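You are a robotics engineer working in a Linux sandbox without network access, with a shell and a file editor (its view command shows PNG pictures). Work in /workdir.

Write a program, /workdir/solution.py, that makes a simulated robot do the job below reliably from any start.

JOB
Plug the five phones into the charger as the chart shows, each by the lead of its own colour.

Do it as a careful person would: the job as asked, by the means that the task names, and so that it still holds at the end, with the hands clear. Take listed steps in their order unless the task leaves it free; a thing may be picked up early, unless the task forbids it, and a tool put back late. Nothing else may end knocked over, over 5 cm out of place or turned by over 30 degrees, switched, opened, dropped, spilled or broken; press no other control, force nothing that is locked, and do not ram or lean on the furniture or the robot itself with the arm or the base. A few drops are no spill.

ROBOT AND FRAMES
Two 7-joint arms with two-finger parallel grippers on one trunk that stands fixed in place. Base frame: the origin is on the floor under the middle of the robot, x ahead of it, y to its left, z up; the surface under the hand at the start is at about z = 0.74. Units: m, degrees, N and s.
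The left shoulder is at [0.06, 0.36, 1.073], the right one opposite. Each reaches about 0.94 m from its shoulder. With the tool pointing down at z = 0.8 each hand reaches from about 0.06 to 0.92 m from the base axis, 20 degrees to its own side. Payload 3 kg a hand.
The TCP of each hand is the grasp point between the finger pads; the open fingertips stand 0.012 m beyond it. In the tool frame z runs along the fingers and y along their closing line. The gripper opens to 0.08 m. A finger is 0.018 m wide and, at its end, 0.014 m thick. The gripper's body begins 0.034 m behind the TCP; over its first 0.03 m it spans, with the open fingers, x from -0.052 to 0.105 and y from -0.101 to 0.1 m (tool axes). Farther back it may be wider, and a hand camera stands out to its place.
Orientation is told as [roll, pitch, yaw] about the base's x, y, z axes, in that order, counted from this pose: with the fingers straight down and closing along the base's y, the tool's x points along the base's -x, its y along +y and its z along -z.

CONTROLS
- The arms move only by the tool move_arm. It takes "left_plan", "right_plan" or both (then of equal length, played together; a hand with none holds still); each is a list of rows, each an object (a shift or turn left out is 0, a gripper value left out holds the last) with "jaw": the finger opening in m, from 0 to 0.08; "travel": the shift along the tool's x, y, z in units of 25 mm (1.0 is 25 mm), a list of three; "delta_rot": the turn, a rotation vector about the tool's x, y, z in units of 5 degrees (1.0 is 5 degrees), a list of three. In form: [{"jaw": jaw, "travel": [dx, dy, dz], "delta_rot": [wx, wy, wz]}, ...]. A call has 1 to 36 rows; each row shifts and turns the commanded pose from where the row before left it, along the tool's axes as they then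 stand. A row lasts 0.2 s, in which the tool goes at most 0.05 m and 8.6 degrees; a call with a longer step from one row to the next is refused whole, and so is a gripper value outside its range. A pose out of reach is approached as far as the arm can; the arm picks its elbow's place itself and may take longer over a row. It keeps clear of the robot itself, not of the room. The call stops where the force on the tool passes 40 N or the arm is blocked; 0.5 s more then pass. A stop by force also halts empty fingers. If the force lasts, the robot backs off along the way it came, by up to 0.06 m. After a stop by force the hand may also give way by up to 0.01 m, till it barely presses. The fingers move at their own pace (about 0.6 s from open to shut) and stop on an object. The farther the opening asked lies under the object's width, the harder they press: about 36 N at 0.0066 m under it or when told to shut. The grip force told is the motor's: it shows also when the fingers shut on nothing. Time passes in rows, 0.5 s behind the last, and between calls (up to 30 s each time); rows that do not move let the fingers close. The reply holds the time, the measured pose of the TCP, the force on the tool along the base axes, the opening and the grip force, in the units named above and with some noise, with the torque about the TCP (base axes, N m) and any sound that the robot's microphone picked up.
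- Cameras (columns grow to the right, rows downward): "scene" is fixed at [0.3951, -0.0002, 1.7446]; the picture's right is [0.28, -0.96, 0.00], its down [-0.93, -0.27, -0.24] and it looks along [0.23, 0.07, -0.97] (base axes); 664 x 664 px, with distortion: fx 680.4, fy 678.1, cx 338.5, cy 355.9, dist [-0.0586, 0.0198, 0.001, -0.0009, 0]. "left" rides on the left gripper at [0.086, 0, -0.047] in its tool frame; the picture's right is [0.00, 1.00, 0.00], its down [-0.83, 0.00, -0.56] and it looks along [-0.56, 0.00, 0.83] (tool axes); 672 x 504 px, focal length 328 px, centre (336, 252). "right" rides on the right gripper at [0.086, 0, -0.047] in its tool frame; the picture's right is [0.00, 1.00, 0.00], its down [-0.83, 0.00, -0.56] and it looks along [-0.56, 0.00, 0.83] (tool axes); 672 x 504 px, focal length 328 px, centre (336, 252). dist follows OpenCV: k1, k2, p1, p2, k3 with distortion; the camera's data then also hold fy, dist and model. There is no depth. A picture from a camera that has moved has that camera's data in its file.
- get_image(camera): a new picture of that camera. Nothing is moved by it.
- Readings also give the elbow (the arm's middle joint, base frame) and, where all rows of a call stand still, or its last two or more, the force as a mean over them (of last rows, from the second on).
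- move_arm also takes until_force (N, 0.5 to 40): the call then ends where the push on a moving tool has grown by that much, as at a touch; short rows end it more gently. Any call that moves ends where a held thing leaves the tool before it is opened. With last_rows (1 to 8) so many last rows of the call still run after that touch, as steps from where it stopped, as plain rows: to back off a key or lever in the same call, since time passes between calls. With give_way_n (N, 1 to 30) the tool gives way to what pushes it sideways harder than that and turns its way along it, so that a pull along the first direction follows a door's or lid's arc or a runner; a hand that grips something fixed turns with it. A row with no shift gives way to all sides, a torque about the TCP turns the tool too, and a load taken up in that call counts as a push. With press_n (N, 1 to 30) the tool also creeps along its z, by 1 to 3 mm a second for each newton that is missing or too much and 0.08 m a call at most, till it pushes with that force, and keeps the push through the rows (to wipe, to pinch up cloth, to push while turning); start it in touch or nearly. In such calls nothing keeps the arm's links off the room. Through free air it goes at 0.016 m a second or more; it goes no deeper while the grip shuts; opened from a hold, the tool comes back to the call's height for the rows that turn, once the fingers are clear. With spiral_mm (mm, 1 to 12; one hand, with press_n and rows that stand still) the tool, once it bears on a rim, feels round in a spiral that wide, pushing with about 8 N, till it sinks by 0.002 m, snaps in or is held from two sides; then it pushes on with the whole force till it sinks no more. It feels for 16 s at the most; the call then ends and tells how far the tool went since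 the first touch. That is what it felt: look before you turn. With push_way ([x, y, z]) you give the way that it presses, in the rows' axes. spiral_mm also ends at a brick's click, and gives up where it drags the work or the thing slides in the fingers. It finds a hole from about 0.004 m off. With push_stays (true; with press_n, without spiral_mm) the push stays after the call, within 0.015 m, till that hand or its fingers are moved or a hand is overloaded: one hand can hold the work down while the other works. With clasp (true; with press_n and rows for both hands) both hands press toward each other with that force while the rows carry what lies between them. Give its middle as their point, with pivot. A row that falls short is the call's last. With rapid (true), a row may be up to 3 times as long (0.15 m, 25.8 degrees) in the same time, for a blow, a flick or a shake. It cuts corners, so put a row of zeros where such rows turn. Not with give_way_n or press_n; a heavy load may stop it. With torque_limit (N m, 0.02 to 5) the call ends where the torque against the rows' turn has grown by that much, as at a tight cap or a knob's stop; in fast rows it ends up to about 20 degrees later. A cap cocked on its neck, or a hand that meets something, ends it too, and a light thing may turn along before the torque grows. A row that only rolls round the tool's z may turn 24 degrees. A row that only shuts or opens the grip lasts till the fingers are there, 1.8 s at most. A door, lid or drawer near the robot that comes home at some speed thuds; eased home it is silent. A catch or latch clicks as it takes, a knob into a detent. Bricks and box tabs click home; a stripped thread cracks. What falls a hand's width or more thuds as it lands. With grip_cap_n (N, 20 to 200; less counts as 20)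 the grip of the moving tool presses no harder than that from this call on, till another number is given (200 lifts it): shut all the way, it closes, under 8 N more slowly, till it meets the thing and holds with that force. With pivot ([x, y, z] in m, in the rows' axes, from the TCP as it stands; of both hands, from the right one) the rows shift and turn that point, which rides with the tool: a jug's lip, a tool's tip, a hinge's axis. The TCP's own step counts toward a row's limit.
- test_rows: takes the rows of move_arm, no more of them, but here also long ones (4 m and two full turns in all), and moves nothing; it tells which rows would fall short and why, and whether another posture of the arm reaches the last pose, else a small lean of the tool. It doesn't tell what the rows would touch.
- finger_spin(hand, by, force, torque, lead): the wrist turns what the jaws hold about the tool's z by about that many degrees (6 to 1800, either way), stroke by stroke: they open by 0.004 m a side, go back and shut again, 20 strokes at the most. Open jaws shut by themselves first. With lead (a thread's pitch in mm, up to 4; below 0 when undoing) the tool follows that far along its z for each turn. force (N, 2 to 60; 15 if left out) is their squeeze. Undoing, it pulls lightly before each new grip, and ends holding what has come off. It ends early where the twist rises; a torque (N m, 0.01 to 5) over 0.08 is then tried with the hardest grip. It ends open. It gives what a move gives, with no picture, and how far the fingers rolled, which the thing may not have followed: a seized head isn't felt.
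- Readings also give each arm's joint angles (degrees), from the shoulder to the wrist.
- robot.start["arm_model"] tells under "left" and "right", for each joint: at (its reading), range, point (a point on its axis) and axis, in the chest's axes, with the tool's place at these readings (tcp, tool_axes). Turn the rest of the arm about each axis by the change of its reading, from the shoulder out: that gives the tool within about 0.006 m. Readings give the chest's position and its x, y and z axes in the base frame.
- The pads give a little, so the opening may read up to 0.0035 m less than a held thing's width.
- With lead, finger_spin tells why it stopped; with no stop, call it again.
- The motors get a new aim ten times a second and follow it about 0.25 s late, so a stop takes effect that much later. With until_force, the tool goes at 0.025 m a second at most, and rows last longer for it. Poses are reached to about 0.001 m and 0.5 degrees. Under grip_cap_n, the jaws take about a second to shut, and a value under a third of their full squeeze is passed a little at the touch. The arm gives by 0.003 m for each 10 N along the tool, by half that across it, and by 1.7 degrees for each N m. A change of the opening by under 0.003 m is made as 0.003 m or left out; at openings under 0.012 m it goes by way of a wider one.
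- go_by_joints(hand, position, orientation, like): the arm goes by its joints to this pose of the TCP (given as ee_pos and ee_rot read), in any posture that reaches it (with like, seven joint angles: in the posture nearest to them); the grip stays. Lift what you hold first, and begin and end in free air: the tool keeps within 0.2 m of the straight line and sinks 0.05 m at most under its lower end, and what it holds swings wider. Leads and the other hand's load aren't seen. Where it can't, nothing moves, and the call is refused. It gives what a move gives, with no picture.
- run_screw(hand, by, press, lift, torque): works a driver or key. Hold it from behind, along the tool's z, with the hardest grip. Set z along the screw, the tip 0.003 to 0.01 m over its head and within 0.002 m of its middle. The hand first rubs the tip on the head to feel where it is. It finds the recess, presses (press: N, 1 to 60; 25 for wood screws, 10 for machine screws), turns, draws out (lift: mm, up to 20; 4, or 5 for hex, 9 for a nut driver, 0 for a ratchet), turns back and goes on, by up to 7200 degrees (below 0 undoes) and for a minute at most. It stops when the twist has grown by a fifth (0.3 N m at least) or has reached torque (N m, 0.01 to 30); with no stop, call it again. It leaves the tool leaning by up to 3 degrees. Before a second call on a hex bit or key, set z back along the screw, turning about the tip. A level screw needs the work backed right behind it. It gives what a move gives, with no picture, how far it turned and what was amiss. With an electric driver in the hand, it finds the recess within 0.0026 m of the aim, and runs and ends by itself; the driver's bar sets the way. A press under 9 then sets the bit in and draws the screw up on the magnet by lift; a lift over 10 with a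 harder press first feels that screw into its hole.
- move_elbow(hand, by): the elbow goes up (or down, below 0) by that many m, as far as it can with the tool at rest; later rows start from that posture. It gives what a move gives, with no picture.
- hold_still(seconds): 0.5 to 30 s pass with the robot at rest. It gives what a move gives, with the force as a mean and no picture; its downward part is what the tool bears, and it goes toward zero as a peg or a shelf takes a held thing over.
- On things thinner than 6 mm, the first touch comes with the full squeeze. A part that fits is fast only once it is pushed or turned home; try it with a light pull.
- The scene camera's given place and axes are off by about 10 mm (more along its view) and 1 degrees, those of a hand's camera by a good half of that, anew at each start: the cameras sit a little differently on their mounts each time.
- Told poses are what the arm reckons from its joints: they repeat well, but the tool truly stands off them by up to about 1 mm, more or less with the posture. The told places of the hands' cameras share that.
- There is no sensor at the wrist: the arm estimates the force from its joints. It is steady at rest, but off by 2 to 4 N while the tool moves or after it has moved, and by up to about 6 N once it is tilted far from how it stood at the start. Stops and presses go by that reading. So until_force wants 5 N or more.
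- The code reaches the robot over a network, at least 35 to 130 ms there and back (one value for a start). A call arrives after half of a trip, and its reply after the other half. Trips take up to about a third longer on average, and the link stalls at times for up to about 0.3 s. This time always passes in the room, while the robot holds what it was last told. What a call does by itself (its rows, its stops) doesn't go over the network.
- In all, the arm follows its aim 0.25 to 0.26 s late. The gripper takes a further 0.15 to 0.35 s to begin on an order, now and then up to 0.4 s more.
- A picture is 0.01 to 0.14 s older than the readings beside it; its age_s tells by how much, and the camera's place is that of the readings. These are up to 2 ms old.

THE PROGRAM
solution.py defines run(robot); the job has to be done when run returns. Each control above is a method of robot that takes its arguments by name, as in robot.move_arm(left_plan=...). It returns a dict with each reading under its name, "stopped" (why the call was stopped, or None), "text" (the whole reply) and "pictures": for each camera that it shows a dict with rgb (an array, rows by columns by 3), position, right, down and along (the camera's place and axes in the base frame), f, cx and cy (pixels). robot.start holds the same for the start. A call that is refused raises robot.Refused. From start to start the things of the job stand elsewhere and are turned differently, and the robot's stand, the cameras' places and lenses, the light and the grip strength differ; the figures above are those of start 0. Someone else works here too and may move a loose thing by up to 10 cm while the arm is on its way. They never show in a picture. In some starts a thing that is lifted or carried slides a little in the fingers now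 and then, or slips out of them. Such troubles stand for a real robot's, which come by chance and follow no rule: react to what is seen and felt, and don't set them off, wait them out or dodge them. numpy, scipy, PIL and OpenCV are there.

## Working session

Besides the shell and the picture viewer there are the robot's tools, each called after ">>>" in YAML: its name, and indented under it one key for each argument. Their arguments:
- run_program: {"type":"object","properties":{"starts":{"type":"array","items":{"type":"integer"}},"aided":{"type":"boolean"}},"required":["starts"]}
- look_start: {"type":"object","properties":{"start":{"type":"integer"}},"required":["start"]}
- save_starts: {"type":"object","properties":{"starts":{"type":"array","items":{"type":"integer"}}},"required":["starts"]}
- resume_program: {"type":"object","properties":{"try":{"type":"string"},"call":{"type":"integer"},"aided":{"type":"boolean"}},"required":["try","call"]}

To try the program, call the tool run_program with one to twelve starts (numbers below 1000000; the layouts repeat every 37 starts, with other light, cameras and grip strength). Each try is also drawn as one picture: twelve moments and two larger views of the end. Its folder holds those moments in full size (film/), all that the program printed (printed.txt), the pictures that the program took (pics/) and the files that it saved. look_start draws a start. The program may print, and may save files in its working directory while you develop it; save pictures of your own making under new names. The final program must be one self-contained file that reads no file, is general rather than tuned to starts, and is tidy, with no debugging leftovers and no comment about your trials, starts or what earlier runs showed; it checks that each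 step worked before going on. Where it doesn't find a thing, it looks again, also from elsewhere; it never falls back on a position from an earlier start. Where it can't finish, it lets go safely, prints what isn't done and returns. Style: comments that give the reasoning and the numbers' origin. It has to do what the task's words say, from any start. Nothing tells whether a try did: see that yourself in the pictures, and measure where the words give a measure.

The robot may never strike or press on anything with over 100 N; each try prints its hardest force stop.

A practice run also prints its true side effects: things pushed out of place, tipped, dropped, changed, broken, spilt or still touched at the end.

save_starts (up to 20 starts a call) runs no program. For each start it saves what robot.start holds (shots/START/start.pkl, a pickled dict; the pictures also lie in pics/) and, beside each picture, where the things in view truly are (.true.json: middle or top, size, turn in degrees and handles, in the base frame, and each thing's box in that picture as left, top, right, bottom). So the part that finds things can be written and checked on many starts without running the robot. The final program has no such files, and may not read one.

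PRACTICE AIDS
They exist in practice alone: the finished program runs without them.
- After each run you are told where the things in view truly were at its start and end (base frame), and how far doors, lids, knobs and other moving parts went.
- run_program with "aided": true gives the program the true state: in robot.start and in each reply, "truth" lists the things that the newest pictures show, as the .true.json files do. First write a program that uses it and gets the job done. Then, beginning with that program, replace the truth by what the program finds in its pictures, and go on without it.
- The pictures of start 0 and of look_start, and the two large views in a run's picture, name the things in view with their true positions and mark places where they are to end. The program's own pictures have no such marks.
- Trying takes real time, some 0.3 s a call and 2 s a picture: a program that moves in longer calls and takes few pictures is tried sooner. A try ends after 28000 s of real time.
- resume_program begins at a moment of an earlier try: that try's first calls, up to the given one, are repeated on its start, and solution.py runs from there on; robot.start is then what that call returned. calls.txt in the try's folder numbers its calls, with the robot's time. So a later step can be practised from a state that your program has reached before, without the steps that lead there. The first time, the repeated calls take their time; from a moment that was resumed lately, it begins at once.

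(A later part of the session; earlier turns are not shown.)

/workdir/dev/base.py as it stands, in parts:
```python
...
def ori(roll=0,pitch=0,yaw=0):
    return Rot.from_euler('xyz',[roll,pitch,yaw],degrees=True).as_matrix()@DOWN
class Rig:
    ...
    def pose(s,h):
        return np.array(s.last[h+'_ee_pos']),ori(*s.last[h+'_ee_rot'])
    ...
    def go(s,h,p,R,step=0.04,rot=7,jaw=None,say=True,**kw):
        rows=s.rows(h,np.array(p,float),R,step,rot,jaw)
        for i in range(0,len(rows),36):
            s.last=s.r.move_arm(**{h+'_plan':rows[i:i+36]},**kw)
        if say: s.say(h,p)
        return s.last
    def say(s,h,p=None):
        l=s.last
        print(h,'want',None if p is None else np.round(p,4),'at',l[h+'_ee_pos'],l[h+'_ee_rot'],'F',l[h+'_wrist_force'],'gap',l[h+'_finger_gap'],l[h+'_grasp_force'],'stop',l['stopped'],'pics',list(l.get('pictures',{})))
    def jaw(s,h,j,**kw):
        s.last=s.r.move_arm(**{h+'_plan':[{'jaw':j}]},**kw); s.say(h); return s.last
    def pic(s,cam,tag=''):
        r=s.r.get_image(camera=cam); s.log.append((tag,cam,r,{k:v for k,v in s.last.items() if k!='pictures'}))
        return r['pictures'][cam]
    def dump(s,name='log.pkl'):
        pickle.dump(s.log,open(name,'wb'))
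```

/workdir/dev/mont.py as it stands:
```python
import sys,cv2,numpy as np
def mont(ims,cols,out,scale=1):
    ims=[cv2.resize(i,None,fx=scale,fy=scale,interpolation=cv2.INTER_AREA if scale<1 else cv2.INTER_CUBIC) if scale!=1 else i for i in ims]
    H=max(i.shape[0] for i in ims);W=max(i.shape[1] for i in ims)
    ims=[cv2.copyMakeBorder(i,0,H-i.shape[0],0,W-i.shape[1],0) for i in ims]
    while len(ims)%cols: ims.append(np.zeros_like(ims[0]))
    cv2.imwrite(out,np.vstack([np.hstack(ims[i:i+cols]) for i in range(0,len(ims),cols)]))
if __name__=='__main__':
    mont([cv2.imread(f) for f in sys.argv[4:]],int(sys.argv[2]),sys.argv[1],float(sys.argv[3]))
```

View /workdir/v/a.png

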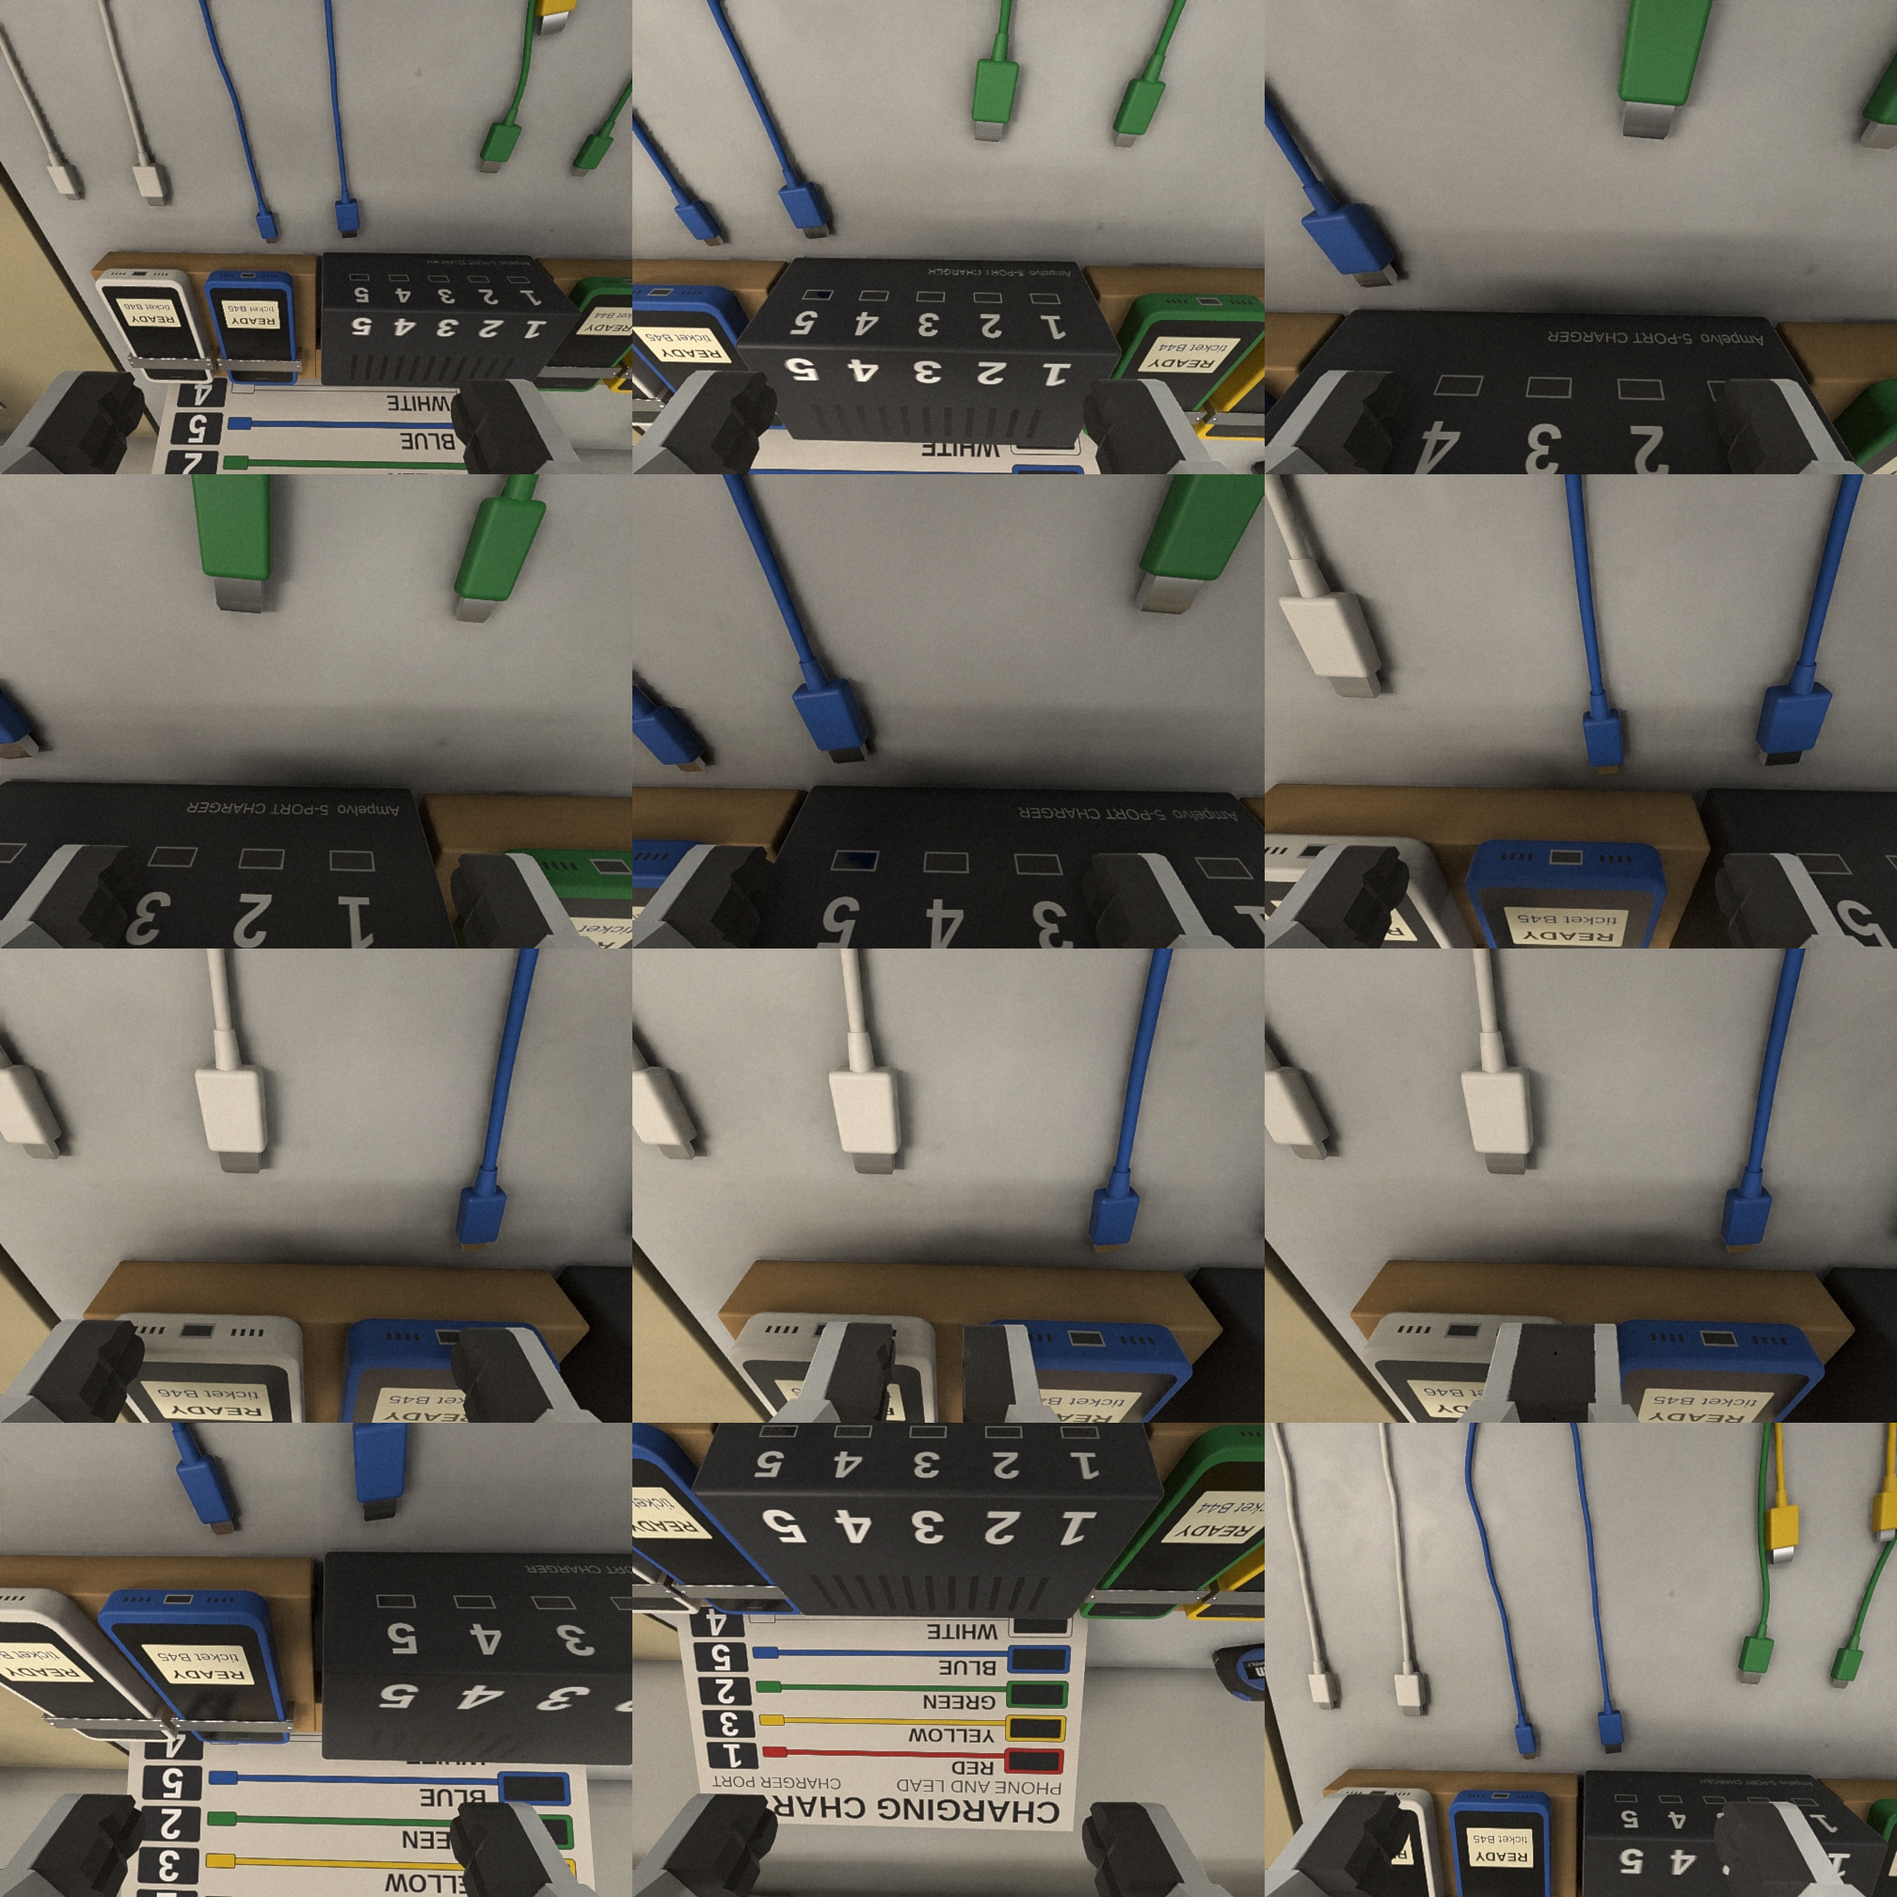

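```bash
cd /workdir; cat > dev/geo.py <<'EOF'
import numpy as np,cv2,pickle
def ray(c,uv):
    uv=np.asarray(uv,float)
    d=c['along']+((uv[...,0:1]-c['cx'])/c['f'])*c['right']+((uv[...,1:2]-c['cy'])/c['f'])*c['down']
    return d/np.linalg.norm(d,axis=-1,keepdims=True)
def proj(c,P):
    d=np.asarray(P,float)-c['position']; z=d@c['along']
    return np.stack([c['cx']+c['f']*(d@c['right'])/z,c['cy']+c['f']*(d@c['down'])/z],-1)
def tri(obs):
    A=np.zeros((3,3));b=np.zeros(3)
    for c,uv in obs:
        d=ray(c,uv);M=np.eye(3)-np.outer(d,d);A+=M;b+=M@c['position']
    P=np.linalg.solve(A,b)
    return P,[np.round(proj(c,P)-uv,1).tolist() for c,uv in obs]
def plane(c,uv,k,v):
    d=ray(c,uv); t=(v-c['position'][k])/d[...,k:k+1]; return c['position']+t*d
def rect(c,O,U,V,nu,nv):
    u,v=np.meshgrid(np.arange(nu),np.arange(nv))
    P=np.array(O)+u[...,None]*np.array(U)+v[...,None]*np.array(V)
    m=proj(c,P).astype(np.float32)
    return cv2.remap(c['rgb'],m[...,0],m[...,1],cv2.INTER_CUBIC)
EOF
cat > dev/t1.py <<'EOF'
import sys;sys.path.insert(0,'dev')
from geo import *
from mont import mont
L=pickle.load(open('runs/003_start0/log.pkl','rb'))
C=[l[2]['pictures'][l[1]] for l in L]
k=2016/1932
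def o(i,x,y): return (C[i],np.array([x*k-672*(i%3),y*k-504*(i//3)]))
print('p5',tri([o(0,366,283),o(1,832,300),o(4,870,877),o(9,403,1631),o(10,793,1458)]))
print('p4',tri([o(0,407,284),o(1,890,301),o(2,1485,393),o(4,963,879),o(9,484,1631),o(10,868,1458)]))
print('p3',tri([o(0,447,284),o(1,948,302),o(2,1578,394),o(3,175,873),o(4,1057,880),o(9,563,1632),o(10,944,1458)]))
print('p2',tri([o(0,487,285),o(1,1006,303),o(2,1670,397),o(3,266,875),o(10,1022,1458)]))
print('p1',tri([o(0,527,285),o(1,1064,304),o(3,359,877),o(4,1246,884),o(10,1098,1459)]))
print('blue',tri([o(0,252,280),o(1,673,297),o(5,1595,873),o(7,1106,1363),o(9,181,1628)]))
print('white',tri([o(0,141,279),o(6,201,1355),o(5,1330,867)]))
print('green',tri([o(1,1230,307),o(3,624,882)]))
print('top corner',tri([o(1,752,350),o(9,329,1703),o(10,706,1517),o(0,328,318)]))
print('top corner2',tri([o(1,1141,358),o(10,1184,1520),o(0,592,320)]))
print('bot corner',tri([o(1,812,264),o(9,330,1582),o(4,826,802),o(2,1381,316)]))
print('bot corner2',tri([o(1,1096,267),o(3,419,804),o(4,1256,808),o(2,1803,324)]))
for c in C[:3]: print({k:v for k,v in c.items() if k!='rgb'})
EOF
python3 dev/t1.py
```

```text
p5 (array([ 0.76509428, -0.06921941,  0.79132187]), [[0.2, -6.4], [-1.7, -5.1], [6.5, -9.6], [6.5, 7.2], [-4.3, 22.5]])
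p4 (array([ 0.76461391, -0.03997337,  0.7928213 ]), [[-0.4, -6.5], [-2.5, -4.7], [-2.4, -5.2], [8.2, -7.9], [7.4, 9.1], [-3.6, 24.1]])
p3 (array([ 0.76561502, -0.01089351,  0.79243974]), [[-1.1, -5.8], [-2.1, -4.8], [0.1, -5.6], [-6.1, -1.7], [8.8, -8.4], [6.8, 9.2], [-2.7, 26.1]])
p2 (array([0.76220903, 0.01799327, 0.79643825]), [[2.3, -6.8], [-1.3, -5.1], [5.5, -2.0], [-7.9, 3.0], [-3.3, 24.6]])
p1 (array([0.76403635, 0.04591764, 0.79554715]), [[-0.4, -5.6], [-2.8, -4.7], [-6.5, 1.5], [15.5, -5.5], [-5.7, 26.9]])
blue (array([ 0.76981321, -0.15541241,  0.78884199]), [[-1.6, -0.5], [-4.6, 1.5], [5.6, -9.2], [1.2, -12.1], [0.5, 15.2]])
white (array([ 0.76524244, -0.23695958,  0.79306276]), [[-4.1, -0.5], [4.0, -0.6], [6.4, 0.5]])
green (array([0.77419393, 0.1364764 , 0.79086542]), [[-0.4, 0.1], [0.6, -0.0]])
top corner (array([ 0.77161561, -0.09733455,  0.81616261]), [[-0.1, -5.7], [4.6, 1.5], [3.5, 26.8], [0.4, -10.4]])
top corner2 (array([0.74917593, 0.05762795, 0.83921174]), [[-8.0, 0.4], [-7.6, 23.0], [4.9, -10.4]])
bot corner (array([ 0.77126211, -0.09681857,  0.75639136]), [[-4.1, -2.1], [2.2, 10.7], [5.9, -5.7], [-2.5, -2.6]])
bot corner2 (array([0.77290853, 0.07673493, 0.76004627]), [[-0.7, 0.8], [1.1, 2.6], [1.4, -2.4], [-1.6, -1.3]])
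{'position': array([ 0.6141, -0.1015,  0.9677]), 'right': array([ 4.e-04,  1.e+00, -1.e-03]), 'down': array([8.277e-01, 2.000e-04, 5.612e-01]), 'along': array([ 0.5612, -0.001 , -0.8277]), 'f': 327.5, 'cx': 336.0, 'cy': 252.0, 'age_s': 0.087}
{'position': array([ 6.536e-01, -6.000e-04,  9.067e-01]), 'right': array([ 1.3e-03,  1.0e+00, -8.0e-04]), 'down': array([ 8.257e-01, -6.000e-04,  5.641e-01]), 'along': array([ 0.5641, -0.0014, -0.8257]), 'f': 327.5, 'cx': 336.0, 'cy': 252.0, 'age_s': 0.084}
{'position': array([ 0.6735, -0.0009,  0.8467]), 'right': array([ 1.5e-03,  1.0e+00, -4.0e-04]), 'down': array([ 0.8253, -0.001 ,  0.5647]), 'along': array([ 0.5647, -0.0011, -0.8253]), 'f': 327.5, 'cx': 336.0, 'cy': 252.0, 'age_s': 0.075}
```

```bash
cd /workdir; cat > dev/t2.py <<'EOF'
import sys;sys.path.insert(0,'dev')
from geo import *
from base import ori,Rot
from scipy.optimize import least_squares
from scipy.sparse import lil_matrix
L=pickle.load(open('runs/003_start0/log.pkl','rb'))
C=[l[2]['pictures'][l[1]] for l in L]
for l,c in zip(L,C):
    R=ori(*l[3]['right_ee_rot']);p=np.array(l[3]['right_ee_pos'])
    print(np.round(R.T@(c['position']-p),4),np.round(R.T@c['along'],4),np.round(R.T@c['right'],4))
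k=2016/1932
def o(i,x,y): return (i,np.array([x*k-672*(i%3),y*k-504*(i//3)]))
T=dict(
p5=[o(0,366,283),o(1,832,300),o(4,870,877),o(9,403,1631),o(10,793,1458)],
p4=[o(0,407,284),o(1,890,301),o(2,1485,393),o(4,963,879),o(9,484,1631),o(10,868,1458)],
p3=[o(0,447,284),o(1,948,302),o(2,1578,394),o(3,175,873),o(4,1057,880),o(9,563,1632),o(10,944,1458)],
p2=[o(0,487,285),o(1,1006,303),o(2,1670,397),o(3,266,875),o(10,1022,1458)],
p1=[o(0,527,285),o(1,1064,304),o(3,359,877),o(4,1246,884),o(10,1098,1459)],
blue=[o(0,252,280),o(1,673,297),o(5,1595,873),o(7,1106,1363),o(9,181,1628),o(11,1529,1828)],
white=[o(0,141,279),o(6,201,1355),o(5,1330,867)],
green=[o(1,1230,307),o(3,624,882)],
tc=[o(1,752,350),o(9,329,1703),o(10,706,1517),o(0,328,318)],
tc2=[o(1,1141,358),o(10,1184,1520),o(0,592,320)],
bc=[o(1,812,264),o(9,330,1582),o(4,826,802),o(2,1381,316)],
bc2=[o(1,1096,267),o(3,419,804),o(4,1256,808),o(2,1803,324)])
def fix(c,x):
    M=np.array([c['right'],c['down'],c['along']]).T
    M2=M@Rot.from_rotvec(x[3:6]).as_matrix()
    return dict(position=c['position']+M@x[:3],right=M2[:,0],down=M2[:,1],along=M2[:,2],f=c['f']*(1+x[6]),cx=c['cx'],cy=c['cy'])
def res(x,show=False,w=1):
    cs=[fix(c,x) for c in C];r=[]
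    for n,t in T.items():
        obs=[(cs[i],uv) for i,uv in t]
        P,e=tri(obs); r+=[proj(c,P)-uv for c,uv in obs]
        if show: print(n,P.round(4),e)
    return np.r_[np.ravel(r),x[:3]/0.02,x[6]*w]
for w in (1e4,1):
    s=least_squares(res,np.zeros(7),kwargs=dict(w=w),x_scale=0.01);print(s.x,s.cost);res(s.x,True)
EOF
python3 dev/t2.py
```

```text
[ 0.0862 -0.0006 -0.0469] [-0.5626 -0.001   0.8267] [-4.e-04  1.e+00  1.e-03]
[ 0.0863 -0.0008 -0.0467] [-5.627e-01 -4.000e-04  8.267e-01] [4.e-04 1.e+00 8.e-04]
[ 0.0862 -0.0008 -0.0474] [-0.5633 -0.0011  0.8263] [-1.5e-03  1.0e+00  4.0e-04]
[ 0.0866 -0.0007 -0.0468] [-0.5613 -0.0012  0.8277] [6.0e-04 1.0e+00 1.9e-03]
[ 0.0862 -0.0016 -0.0473] [-0.5636 -0.0029  0.826 ] [-9.e-04  1.e+00  3.e-03]
[ 0.0857 -0.0017 -0.047 ] [-0.5626 -0.004   0.8268] [-0.0016  1.      0.0038]
[ 0.0862 -0.001  -0.0468] [-0.5621 -0.0028  0.827 ] [-0.0016  1.      0.0023]
[ 0.0863 -0.0009 -0.0468] [-0.5627 -0.0014  0.8266] [-4.0e-04  1.0e+00  1.5e-03]
[ 0.0863 -0.0009 -0.0469] [-0.5627 -0.0014  0.8266] [-4.0e-04  1.0e+00  1.5e-03]
[ 0.0863 -0.001  -0.0471] [-5.618e-01 -8.000e-04  8.273e-01] [5.0e-04 1.0e+00 1.3e-03]
[ 0.0863 -0.0011 -0.0471] [-5.630e-01 -1.000e-04  8.265e-01] [5.e-04 1.e+00 5.e-04]
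[ 0.0859 -0.0006 -0.0468] [-0.5622 -0.0018  0.8271] [-1.0e-04  1.0e+00  2.1e-03]
[-1.77802561e-02 -3.72010677e-04  2.10972283e-02 -4.60309272e-03
 -2.05942284e-02 -1.25770864e-02 -1.46225199e-05] 93.06953571598714
p5 [ 0.7832 -0.0913  0.774 ] [[-0.1, 0.1], [0.1, 1.0], [1.4, -0.9], [0.1, -0.4], [-1.3, -0.7]]
p4 [ 0.7833 -0.0612  0.7741] [[-0.4, -0.2], [-0.3, 1.1], [-0.6, -0.7], [1.6, -0.5], [0.2, 0.4], [0.1, -0.6]]
p3 [ 0.7839 -0.0312  0.7733] [[-0.2, 0.4], [-0.5, 0.8], [-1.4, -1.0], [0.5, 0.3], [0.5, -0.8], [1.0, -0.4], [0.9, -0.4]]
p2 [ 0.7841 -0.0011  0.7731] [[0.6, 0.1], [-0.4, 0.8], [-0.7, -2.0], [0.1, 0.4], [0.0, -0.2]]
p1 [0.7848 0.0291 0.7723] [[0.9, 0.8], [-0.3, 0.7], [-1.5, -0.6], [-1.5, -2.1], [1.2, -0.8]]
blue [ 0.7826 -0.176   0.7738] [[0.6, 0.5], [-0.7, 0.2], [1.1, -1.4], [-0.1, -1.0], [-0.3, -0.4], [-0.9, 0.5]]
white [ 0.7787 -0.2583  0.7769] [[-0.6, -1.5], [-2.4, 3.1], [4.7, 0.5]]
green [0.7843 0.1144 0.7724] [[1.6, -0.2], [-2.6, 0.0]]
tc [ 0.7873 -0.1188  0.803 ] [[-2.0, 2.9], [0.1, -3.4], [1.9, 4.3], [0.5, -2.2]]
tc2 [0.7873 0.0569 0.802 ] [[0.1, 0.7], [0.3, 0.2], [-0.4, -0.6]]
bc [ 0.7871 -0.1192  0.7394] [[-2.1, 0.3], [-0.0, 0.8], [3.6, -1.4], [-0.7, -0.1]]
bc2 [0.7853 0.0564 0.7408] [[1.2, 0.5], [-0.4, 0.9], [1.7, -0.5], [-2.9, -1.3]]
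[-2.45312539e-02 -5.77574043e-06  2.28380318e-02 -2.51867223e-03
 -2.16206494e-02 -1.22740928e-02 -1.38595011e-02] 82.76589941954872
p5 [ 0.7831 -0.0981  0.7741] [[-0.2, 0.0], [0.5, 0.9], [0.7, -0.4], [0.2, -0.7], [-1.2, -0.5]]
p4 [ 0.7833 -0.068   0.7741] [[-0.7, -0.3], [0.1, 1.0], [-1.1, -0.4], [1.7, -0.2], [0.4, 0.0], [0.3, -0.4]]
p3 [ 0.784  -0.038   0.7732] [[-0.8, 0.3], [-0.2, 0.7], [-1.3, -0.7], [0.3, 0.4], [1.1, -0.5], [1.2, -0.7], [1.0, -0.2]]
p2 [ 0.7839 -0.0079  0.7733] [[0.1, -0.0], [-0.2, 0.7], [-0.1, -1.5], [-0.0, 0.8], [0.2, -0.4]]
p1 [0.7849 0.0224 0.7723] [[0.0, 0.7], [-0.3, 0.5], [-1.1, -0.4], [0.2, -1.7], [1.2, -0.8]]
blue [ 0.7825 -0.1831  0.7739] [[0.9, 0.5], [-0.1, 0.2], [0.3, -0.9], [0.1, -0.5], [-1.0, -0.4], [-0.7, 0.1]]
white [ 0.7788 -0.2654  0.7768] [[0.6, -1.4], [-3.8, 3.3], [3.1, 0.6]]
green [0.7851 0.1082 0.7719] [[1.0, -0.1], [-1.6, 0.0]]
tc [ 0.7872 -0.1257  0.8032] [[-1.9, 2.9], [-0.0, -3.4], [1.8, 4.5], [0.6, -2.4]]
tc2 [0.7867 0.0496 0.8028] [[0.4, 1.2], [0.9, -0.3], [-0.8, -0.6]]
bc [ 0.7868 -0.1261  0.7397] [[-1.5, 0.3], [-0.1, 0.9], [3.3, -1.4], [-1.2, -0.1]]
bc2 [0.7856 0.0498 0.7406] [[0.8, 0.6], [-0.1, 0.9], [1.8, -0.5], [-2.8, -1.3]]
```

```bash
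cd /workdir; cat > dev/t3.py <<'EOF'
import sys;sys.path.insert(0,'dev')
from geo import *
from mont import mont
L=pickle.load(open('runs/003_start0/log.pkl','rb'))
C=[l[2]['pictures'][l[1]] for l in L]
def crop(i,x,y,w=224,h=126): return cv2.resize(((C[i]['rgb'][y:y+h,x:x+w,::-1]/255)**0.7*255).astype(np.uint8),None,fx=3,fy=3,interpolation=cv2.INTER_CUBIC)
mont([crop(4,180,370),crop(5,210,370),crop(8,130,378),crop(7,200,378),crop(6,0,378),crop(7,130,100)],2,'v/a.png')
for s in range(37):
    d=pickle.load(open(f'shots/{s}/start.pkl','rb'))
    print(s,[(d['pictures'][h]['f'],d['pictures'][h].get('dist') is not None,d['pictures'][h]['rgb'].shape) for h in ('left','right')],end=';') if s%6==0 or 'dist' in d['pictures']['left'] else 0
ims=[]
for s in range(12):
    ims.append(cv2.imread(f'shots/{s}/pics/000_left.png')[300:])
mont(ims,3,'v/b.png',0.8)
EOF
python3 dev/t3.py
```

```text
0 [(327.5, False, (504, 672, 3)), (327.5, False, (504, 672, 3))];6 [(327.5, False, (504, 672, 3)), (327.5, False, (504, 672, 3))];12 [(327.5, False, (504, 672, 3)), (327.5, False, (504, 672, 3))];18 [(327.5, False, (504, 672, 3)), (327.5, False, (504, 672, 3))];24 [(327.5, False, (504, 672, 3)), (327.5, False, (504, 672, 3))];30 [(327.5, False, (504, 672, 3)), (327.5, False, (504, 672, 3))];36 [(327.5, False, (504, 672, 3)), (327.5, False, (504, 672, 3))];
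```

View /workdir/v/a.png

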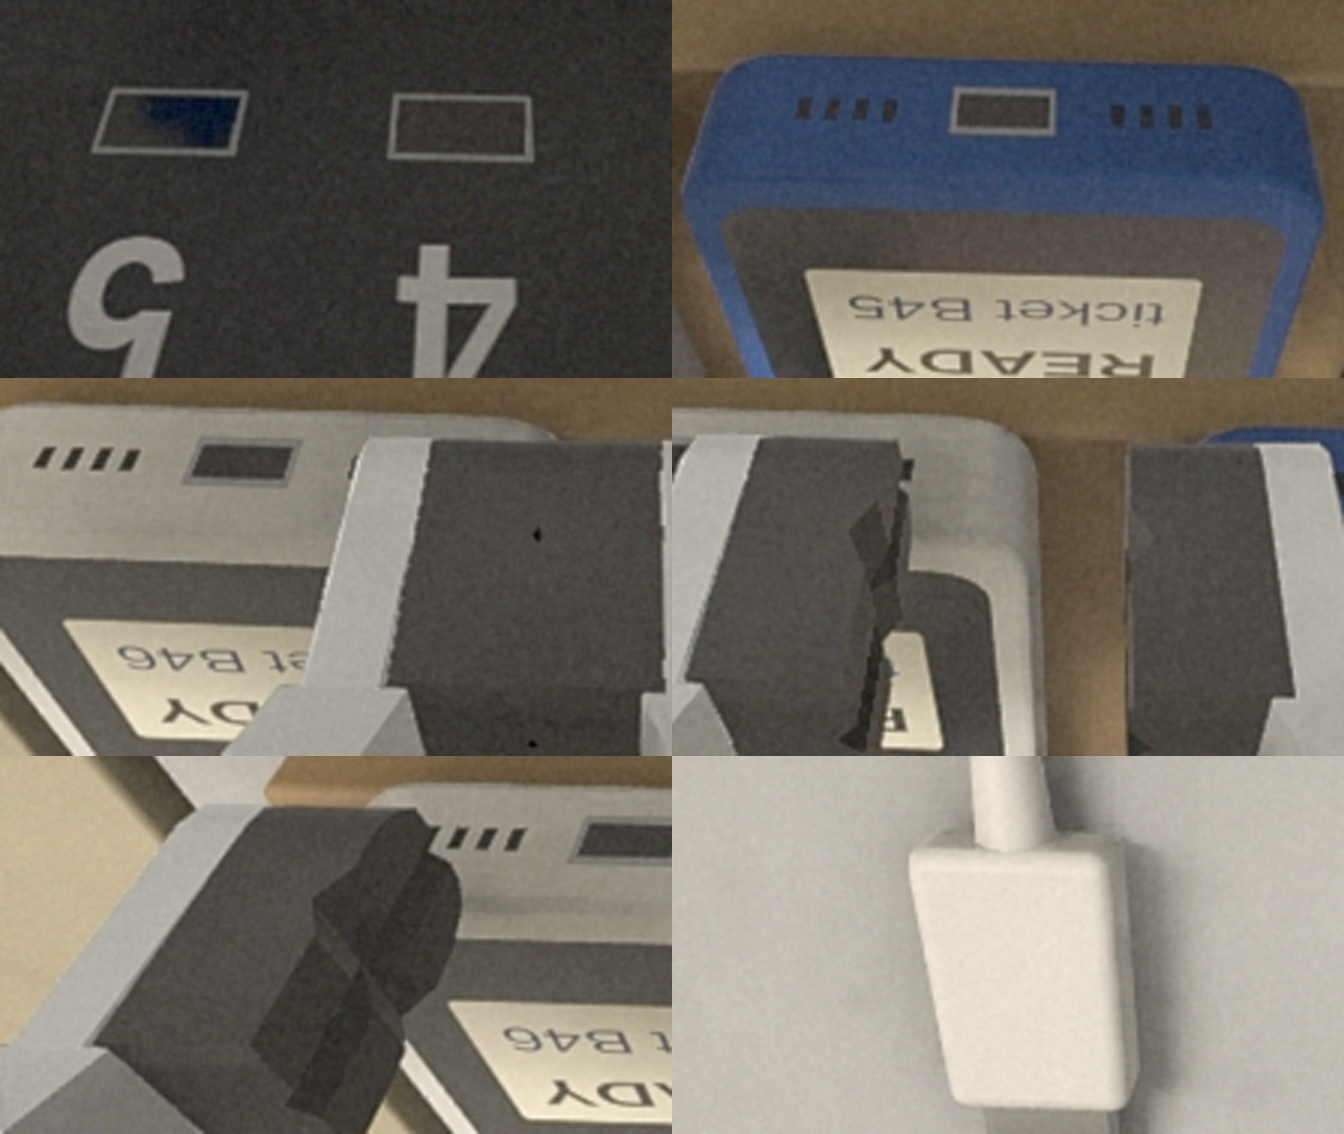

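View /workdir/v/b.png

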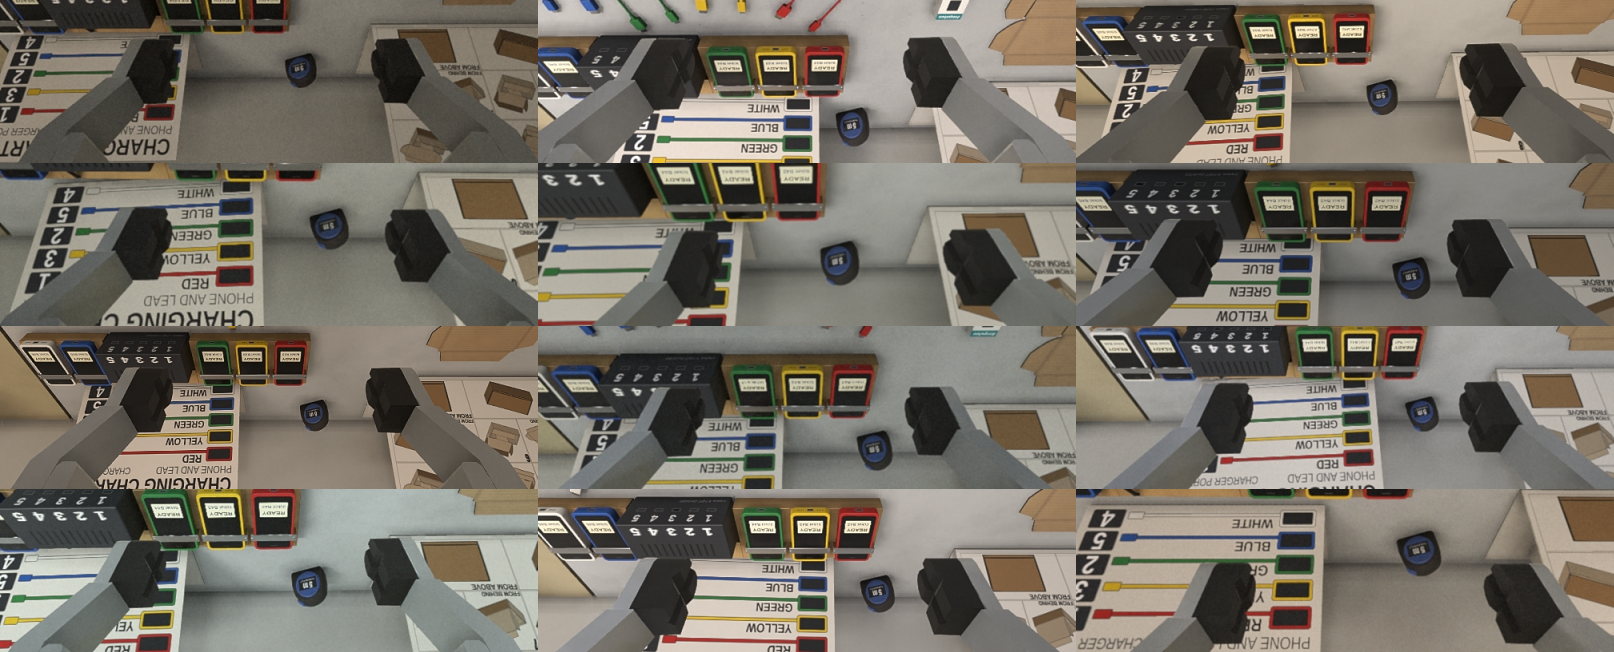

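```bash
cd /workdir; cat >> dev/t2.py <<'EOF'
print('--- with fingers')
NOM=dict(position=np.array([0.0862,-0.0007,-0.0469]),along=np.array([-0.5626,-0.001,0.8267]),right=np.array([0,1,0.001]),f=327.5,cx=336,cy=252); NOM['down']=np.cross(NOM['along'],NOM['right'])
F=[(0,-1,(273.5,398.3)),(0,1,(350,399.5)),(0.0175,-1,(200+(760-672)/3,378+(436-378)/3)),(0.0175,1,(200+(1257-672)/3,378+(446-378)/3)),(0.08,-1,(266/3,378+(808-756)/3))]
def res2(x,show=False):
    c=fix(NOM,x); r=[proj(c,[0.009,s*(g/2+x[7]),x[8]])-uv for g,s,uv in F]
    if show: print(np.round(r,1),c)
    return np.r_[res(x[:7],show,1e4),2*np.ravel(r)]
s=least_squares(res2,np.r_[np.zeros(7),0.009,0.012],x_scale=0.01);print(s.x,s.cost);res2(s.x,True)
EOF
python3 dev/t2.py | sed -n '/with fing/,$p' | cut -c1-150
```

```text
--- with fingers
[ 6.94229247e-03 -9.18367137e-05  2.12218346e-02 -4.79265672e-03
 -2.04097353e-02 -1.18576925e-02 -1.49288880e-05  8.49891952e-03
  1.02679190e-02] 125.25421573578751
[[-1.3  0. ]
 [ 1.8  0.6]
 [ 2.1  0.1]
 [-1.8  0.4]
 [-0.8 -1.1]] {'position': array([ 0.07433652,  0.00622102, -0.0292973 ]), 'right': array([-0.001736  ,  0.99969435,  0.02453729]), 'down': array([-0.
p5 [ 0.7836 -0.0666  0.774 ] [[-0.1, 0.0], [0.1, 1.1], [1.5, -0.8], [0.1, -0.7], [-1.3, -0.5]]
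p4 [ 0.7836 -0.0364  0.7741] [[-0.4, -0.2], [-0.4, 1.2], [-0.5, -0.6], [1.7, -0.5], [0.2, 0.1], [0.0, -0.5]]
p3 [ 0.7843 -0.0065  0.7733] [[-0.3, 0.3], [-0.5, 0.9], [-1.3, -0.9], [0.6, 0.6], [0.6, -0.9], [0.9, -0.7], [0.7, -0.3]]
p2 [0.7845 0.0237 0.7732] [[0.6, -0.0], [-0.4, 0.8], [-0.6, -2.0], [0.2, 0.6], [-0.2, -0.2]]
p1 [0.7852 0.0539 0.7724] [[0.9, 0.7], [-0.3, 0.7], [-1.3, -0.4], [-1.5, -2.2], [0.8, -0.7]]
blue [ 0.7829 -0.1513  0.7737] [[0.6, 0.5], [-0.7, 0.3], [1.1, -1.4], [-0.1, -0.7], [-0.5, -0.8], [-0.8, 0.6]]
white [ 0.7789 -0.2336  0.7769] [[-0.6, -1.5], [-2.4, 3.1], [4.8, 0.6]]
green [0.7849 0.1393 0.7724] [[1.5, -0.2], [-2.6, 0.0]]
tc [ 0.7876 -0.0941  0.8031] [[-2.1, 3.0], [0.1, -3.6], [1.9, 4.4], [0.5, -2.3]]
tc2 [0.7877 0.0817 0.8021] [[0.3, 0.8], [-0.1, 0.3], [-0.3, -0.6]]
bc [ 0.7874 -0.0945  0.7394] [[-2.1, 0.4], [-0.1, 0.5], [3.7, -1.4], [-0.7, 0.1]]
bc2 [0.7857 0.0812 0.7409] [[1.2, 0.5], [-0.4, 1.1], [1.6, -0.6], [-2.9, -1.3]]
```

```bash
cd /workdir; cat >> dev/base.py <<'EOF'
    def truth(s,name,cam='scene'):
        r=s.r.get_image(camera=cam)
        for t in r['truth']:
            if t['name']==name:
                print('  truth',{k:v for k,v in t.items() if k not in('box','size')}); return t
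    def still(s,h,n=2):
        s.last=s.r.move_arm(**{h+'_plan':[{}]*n}); s.say(h)
    def txt(s):
        print('   |',[l for l in s.last['text'].split('\n') if not l.startswith(('left_','right_','chest','clock')) and 'joints allow' not in l])
EOF
cat > dev/e2.py <<'EOF'
def run(robot):
    g=Rig(robot); h='right'
    t=[t for t in robot.start['truth'] if t['name']=='white large plug'][0]
    c=np.array(t['centre']); yaw=t['yaw']+90; d=np.array([np.cos(np.radians(yaw)),np.sin(np.radians(yaw)),0])
    P=-10
    R=ori(0,P,yaw); p=c-0.009*d
    g.go(h,[p[0],p[1],0.80],R,jaw=0.03); g.still(h); g.pic(h)
    g.go(h,[p[0],p[1],0.760],R); g.still(h)
    g.go(h,[p[0],p[1],0.745],R,step=0.002,until_force=6); g.txt(); g.still(h)
    z=g.pose(h)[0][2]
    g.go(h,[p[0],p[1],z+0.002],R); g.still(h); g.pic(h)
    g.jaw(h,0.0); g.txt(); g.still(h); g.pic(h)
    z=g.pose(h)[0][2]
    g.truth('white large plug')
    g.go(h,[p[0],p[1],0.80],R,step=0.02); g.pic(h)
    R=ori(0,P,0)
    zz=z+0.7735-0.7445
    x=0.784-0.0255
    g.go(h,[x-0.012,-0.0364,0.80],R,step=0.02)
    g.go(h,[x-0.004,-0.0364,zz],R,step=0.02); g.still(h)
    g.go(h,[x-0.004,-0.0364,zz],R,step=0.02); g.still(h); g.pic(h)
    g.truth('white large plug')
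    for i in range(8):
        g.go(h,[x-0.002+0.002*i,-0.0364,zz],R,step=0.001); g.txt()
    g.pic(h)
    g.truth('white large plug')
    g.go(h,[x+0.02,-0.0364,zz],R,step=0.001,until_force=20); g.txt(); g.still(h); g.pic(h)
    g.truth('white large plug')
    g.jaw(h,0.022); g.txt()
    p=g.pose(h)[0]
    g.go(h,p+[0,0,0.03],R,step=0.01); g.pic(h)
    g.truth('white large plug')
    g.dump()
EOF
cat dev/base.py dev/e2.py > solution.py
```

```text
(no output)
```

>>> run_program:
  starts: [0]
  aided: true

```text
start 0: the program ran to its end; ended at 38 s after 41 calls; force stops 1, the hardest at 40 N; side effects: none; picture: runs/004_start0/film.png
truly, at the start (base frame, m): red charging lead middle [0.638, 0.331, 0.742]; red small plug middle [0.77, 0.3, 0.744], turned -117.0 degrees; red large plug middle [0.741, 0.242, 0.744], turned -117.0 degrees; yellow charging lead middle [0.477, 0.034, 0.741]; yellow small plug middle [0.601, 0.089, 0.744], turned -80.0 degrees; yellow large plug middle [0.613, 0.026, 0.744], turned -80.0 degrees; green charging lead middle [0.567, 0.058, 0.744]; green small plug middle [0.698, 0.086, 0.744], turned -94.0 degrees; green large plug middle [0.694, 0.022, 0.744], turned -94.0 degrees; blue charging lead middle [0.625, -0.126, 0.742]; blue small plug middle [0.76, -0.138, 0.744], turned -81.0 degrees; blue large plug middle [0.751, -0.074, 0.744], turned -81.0 degrees; white charging lead middle [0.591, -0.25, 0.742]; white small plug middle [0.722, -0.284, 0.744], turned -91.0 degrees; white large plug middle [0.724, -0.22, 0.744], turned -91.0 degrees; phone body middle [0.577, -0.518, 0.748], turned -90.0 degrees
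truly, at the end (base frame, m): red charging lead middle [0.638, 0.331, 0.742]; red small plug middle [0.77, 0.3, 0.744], turned -117.0 degrees; red large plug middle [0.741, 0.242, 0.744], turned -117.0 degrees; yellow charging lead middle [0.477, 0.034, 0.741]; yellow small plug middle [0.601, 0.089, 0.744], turned -80.0 degrees; yellow large plug middle [0.613, 0.026, 0.744], turned -80.0 degrees; green charging lead middle [0.567, 0.058, 0.744]; green small plug middle [0.698, 0.086, 0.744], turned -94.0 degrees; green large plug middle [0.694, 0.022, 0.744], turned -94.0 degrees; blue charging lead middle [0.625, -0.126, 0.742]; blue small plug middle [0.76, -0.138, 0.744], turned -81.0 degrees; blue large plug middle [0.751, -0.074, 0.744], turned -81.0 degrees; white charging lead middle [0.636, -0.132, 0.75]; white small plug middle [0.724, -0.284, 0.744], turned -125.0 degrees; white large plug middle [0.777, -0.036, 0.774], turned -90.0 degrees; charging chart middle [1.033, -0.067, 0.847], turned -89.0 degrees
ot_top_z': [0.769, 0.779]}
right want [ 0.7565 -0.0364  0.7847] at [0.7558, -0.036, 0.7847] [-0.1, -9.8, -0.2] F [1.3, -1.0, 1.5] gap 0.0161 36.0 stop None pics []
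   | []
right want [ 0.7585 -0.0364  0.7847] at [0.7588, -0.0365, 0.7851] [-0.1, -9.9, 0.4] F [-0.2, -1.1, 1.5] gap 0.0161 35.7 stop None pics []
   | []
right want [ 0.7605 -0.0364  0.7847] at [0.7598, -0.0361, 0.7849] [0.1, -10.4, -0.1] F [-3.1, -0.5, 3.4] gap 0.0161 35.7 stop None pics []
   | []
right want [ 0.7625 -0.0364  0.7847] at [0.7612, -0.0361, 0.7849] [0.0, -9.8, 0.0] F [-7.4, -0.1, 4.0] gap 0.0161 36.2 stop None pics []
   | []
right want [ 0.7645 -0.0364  0.7847] at [0.7636, -0.0358, 0.785] [-0.1, -9.6, 0.0] F [-12.5, -1.9, 5.1] gap 0.0161 36.0 stop None pics []
   | []
right want [ 0.7665 -0.0364  0.7847] at [0.7675, -0.036, 0.7851] [0.1, -10.0, 0.1] F [-7.7, 1.3, 3.5] gap 0.0161 36.4 stop None pics []
   | ['heard: snap']
right want [ 0.7685 -0.0364  0.7847] at [0.7679, -0.036, 0.785] [0.1, -10.0, 0.1] F [-11.3, 0.4, 6.1] gap 0.0161 36.7 stop None pics []
   | []
right want [ 0.7705 -0.0364  0.7847] at [0.768, -0.0359, 0.7851] [0.0, -9.7, 0.0] F [-19.3, -0.7, 7.3] gap 0.0161 36.5 stop None pics []
   | []
  truth {'name': 'white large plug', 'centre': [0.777, -0.036, 0.774], 'yaw': -90.0, 'tilt': 90, 'foot_top_z': [0.769, 0.778]}
right want [ 0.7785 -0.0364  0.7847] at [0.7684, -0.0356, 0.7846] [-0.5, -9.4, 0.1] F [-4.3, -1.8, 2.8] gap 0.0161 35.7 stop stopped in row 9 (right hand): the force on the tool passed its limit at 40 N (the readings are from after the stop); the commanded pose is now the measured one pics []
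   | ['stops so far: 1, the hardest at 40 N', 'stopped in row 9 (right hand): the force on the tool passed its limit at 40 N (the readings are from after the stop); the commanded pose is now the measured one']
right want None at [0.7684, -0.0356, 0.7846] [-0.5, -9.4, 0.1] F [-4.5, -1.5, 2.8] gap 0.0161 36.0 stop None pics []
  truth {'name': 'white large plug', 'centre': [0.777, -0.036, 0.774], 'yaw': -90.0, 'tilt': 91, 'foot_top_z': [0.769, 0.779]}
right want None at [0.7684, -0.0357, 0.7846] [-0.5, -9.4, 0.1] F [0.2, -0.1, 0.2] gap 0.0221 0.0 stop None pics []
   | ['stops so far: 1, the hardest at 40 N']
right want [ 0.7684 -0.0357  0.8146] at [0.7697, -0.0356, 0.8137] [0.2, -9.8, 0.0] F [0.5, 0.4, -0.9] gap 0.0221 0.2 stop None pics []
  truth {'name': 'white large plug', 'centre': [0.777, -0.036, 0.774], 'yaw': -90.0, 'tilt': 91, 'foot_top_z': [0.769, 0.779]}
```

```bash
cd /workdir; head -24 runs/004_start0/printed.txt | cut -c1-200; python3 dev/mont.py v/a.png 3 0.8 $(ls runs/004_start0/pics/*right.png | tail -8) runs/004_start0/film/$(ls runs/004_start0/film | tail -1); ls runs/004_start0/film
```

```text
right want [ 0.715  -0.2198  0.8   ] at [0.715, -0.2201, 0.8002] [0.1, -9.9, -1.2] F [0.0, -0.3, 0.8] gap 0.0294 0.1 stop None pics []
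right want None at [0.7148, -0.2204, 0.7997] [0.1, -10.1, -1.2] F [0.5, -0.3, 0.7] gap 0.0294 0.0 stop None pics []
right want [ 0.715  -0.2198  0.76  ] at [0.715, -0.2196, 0.7599] [0.1, -10.0, -0.7] F [0.1, 0.1, 0.4] gap 0.0294 0.0 stop None pics []
right want None at [0.715, -0.2196, 0.7603] [0.1, -10.1, -0.7] F [0.1, 0.6, 0.7] gap 0.0294 0.2 stop None pics []
right want [ 0.715  -0.2198  0.745 ] at [0.7149, -0.2194, 0.7537] [0.0, -9.8, -1.0] F [-0.9, 0.0, 1.0] gap 0.0294 0.0 stop stopped in row 7 (right hand): the force on the tool changed by as much as wa
   | ["stopped in row 7 (right hand): the force on the tool changed by as much as was asked; the commanded pose now lies on the row's line, as far along as the tool got"]
right want None at [0.7149, -0.2194, 0.7537] [0.0, -9.8, -1.0] F [0.0, 0.4, 0.1] gap 0.0294 0.0 stop None pics []
right want [ 0.715  -0.2198  0.7557] at [0.7151, -0.2198, 0.7558] [0.0, -9.8, -1.0] F [0.4, 0.7, -0.4] gap 0.0294 0.1 stop None pics []
right want None at [0.715, -0.2198, 0.7557] [0.0, -9.8, -1.0] F [0.3, 0.8, -0.4] gap 0.0294 0.2 stop None pics []
right want None at [0.715, -0.2198, 0.7557] [0.0, -9.8, -1.0] F [0.5, 0.8, -0.1] gap 0.0161 35.8 stop None pics []
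   | []
right want None at [0.715, -0.2198, 0.7557] [0.0, -9.8, -1.0] F [0.2, 0.9, -0.2] gap 0.0161 35.8 stop None pics []
  truth {'name': 'white large plug', 'centre': [0.724, -0.22, 0.745], 'yaw': -91.0, 'tilt': 90, 'foot_top_z': [0.74, 0.749]}
right want [ 0.715  -0.2198  0.8   ] at [0.7147, -0.2202, 0.7998] [0.0, -10.0, -1.0] F [0.1, -0.2, 0.2] gap 0.0161 36.3 stop None pics []
right want [ 0.7465 -0.0364  0.8   ] at [0.7466, -0.0368, 0.7994] [0.0, -10.3, -0.2] F [1.5, 0.6, 1.2] gap 0.0161 36.4 stop None pics []
right want [ 0.7545 -0.0364  0.7847] at [0.7542, -0.0365, 0.7849] [-0.1, -9.8, 0.3] F [1.5, -0.8, 0.9] gap 0.0161 35.9 stop None pics []
right want None at [0.7541, -0.0364, 0.7848] [-0.1, -9.8, 0.3] F [1.5, -0.6, 1.1] gap 0.0161 36.2 stop None pics []
right want [ 0.7545 -0.0364  0.7847] at [0.755, -0.0361, 0.7849] [0.1, -10.4, -0.2] F [1.1, -0.8, 1.5] gap 0.0161 35.1 stop None pics []
right want None at [0.7551, -0.036, 0.7849] [0.1, -10.3, -0.2] F [1.1, -0.9, 1.5] gap 0.0161 36.1 stop None pics []
  truth {'name': 'white large plug', 'centre': [0.764, -0.036, 0.774], 'yaw': -90.0, 'tilt': 91, 'foot_top_z': [0.769, 0.779]}
right want [ 0.7565 -0.0364  0.7847] at [0.7558, -0.036, 0.7847] [-0.1, -9.8, -0.2] F [1.3, -1.0, 1.5] gap 0.0161 36.0 stop None pics []
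   | []
right want [ 0.7585 -0.0364  0.7847] at [0.7588, -0.0365, 0.7851] [-0.1, -9.9, 0.4] F [-0.2, -1.1, 1.5] gap 0.0161 35.7 stop None pics []
   | []
00_0s.png
01_5s.png
02_11s.png
03_13s.png
04_18s.png
05_21s.png
06_21s.png
07_27s.png
08_31s.png
09_34s.png
10_38s.png
11_38s.png
```

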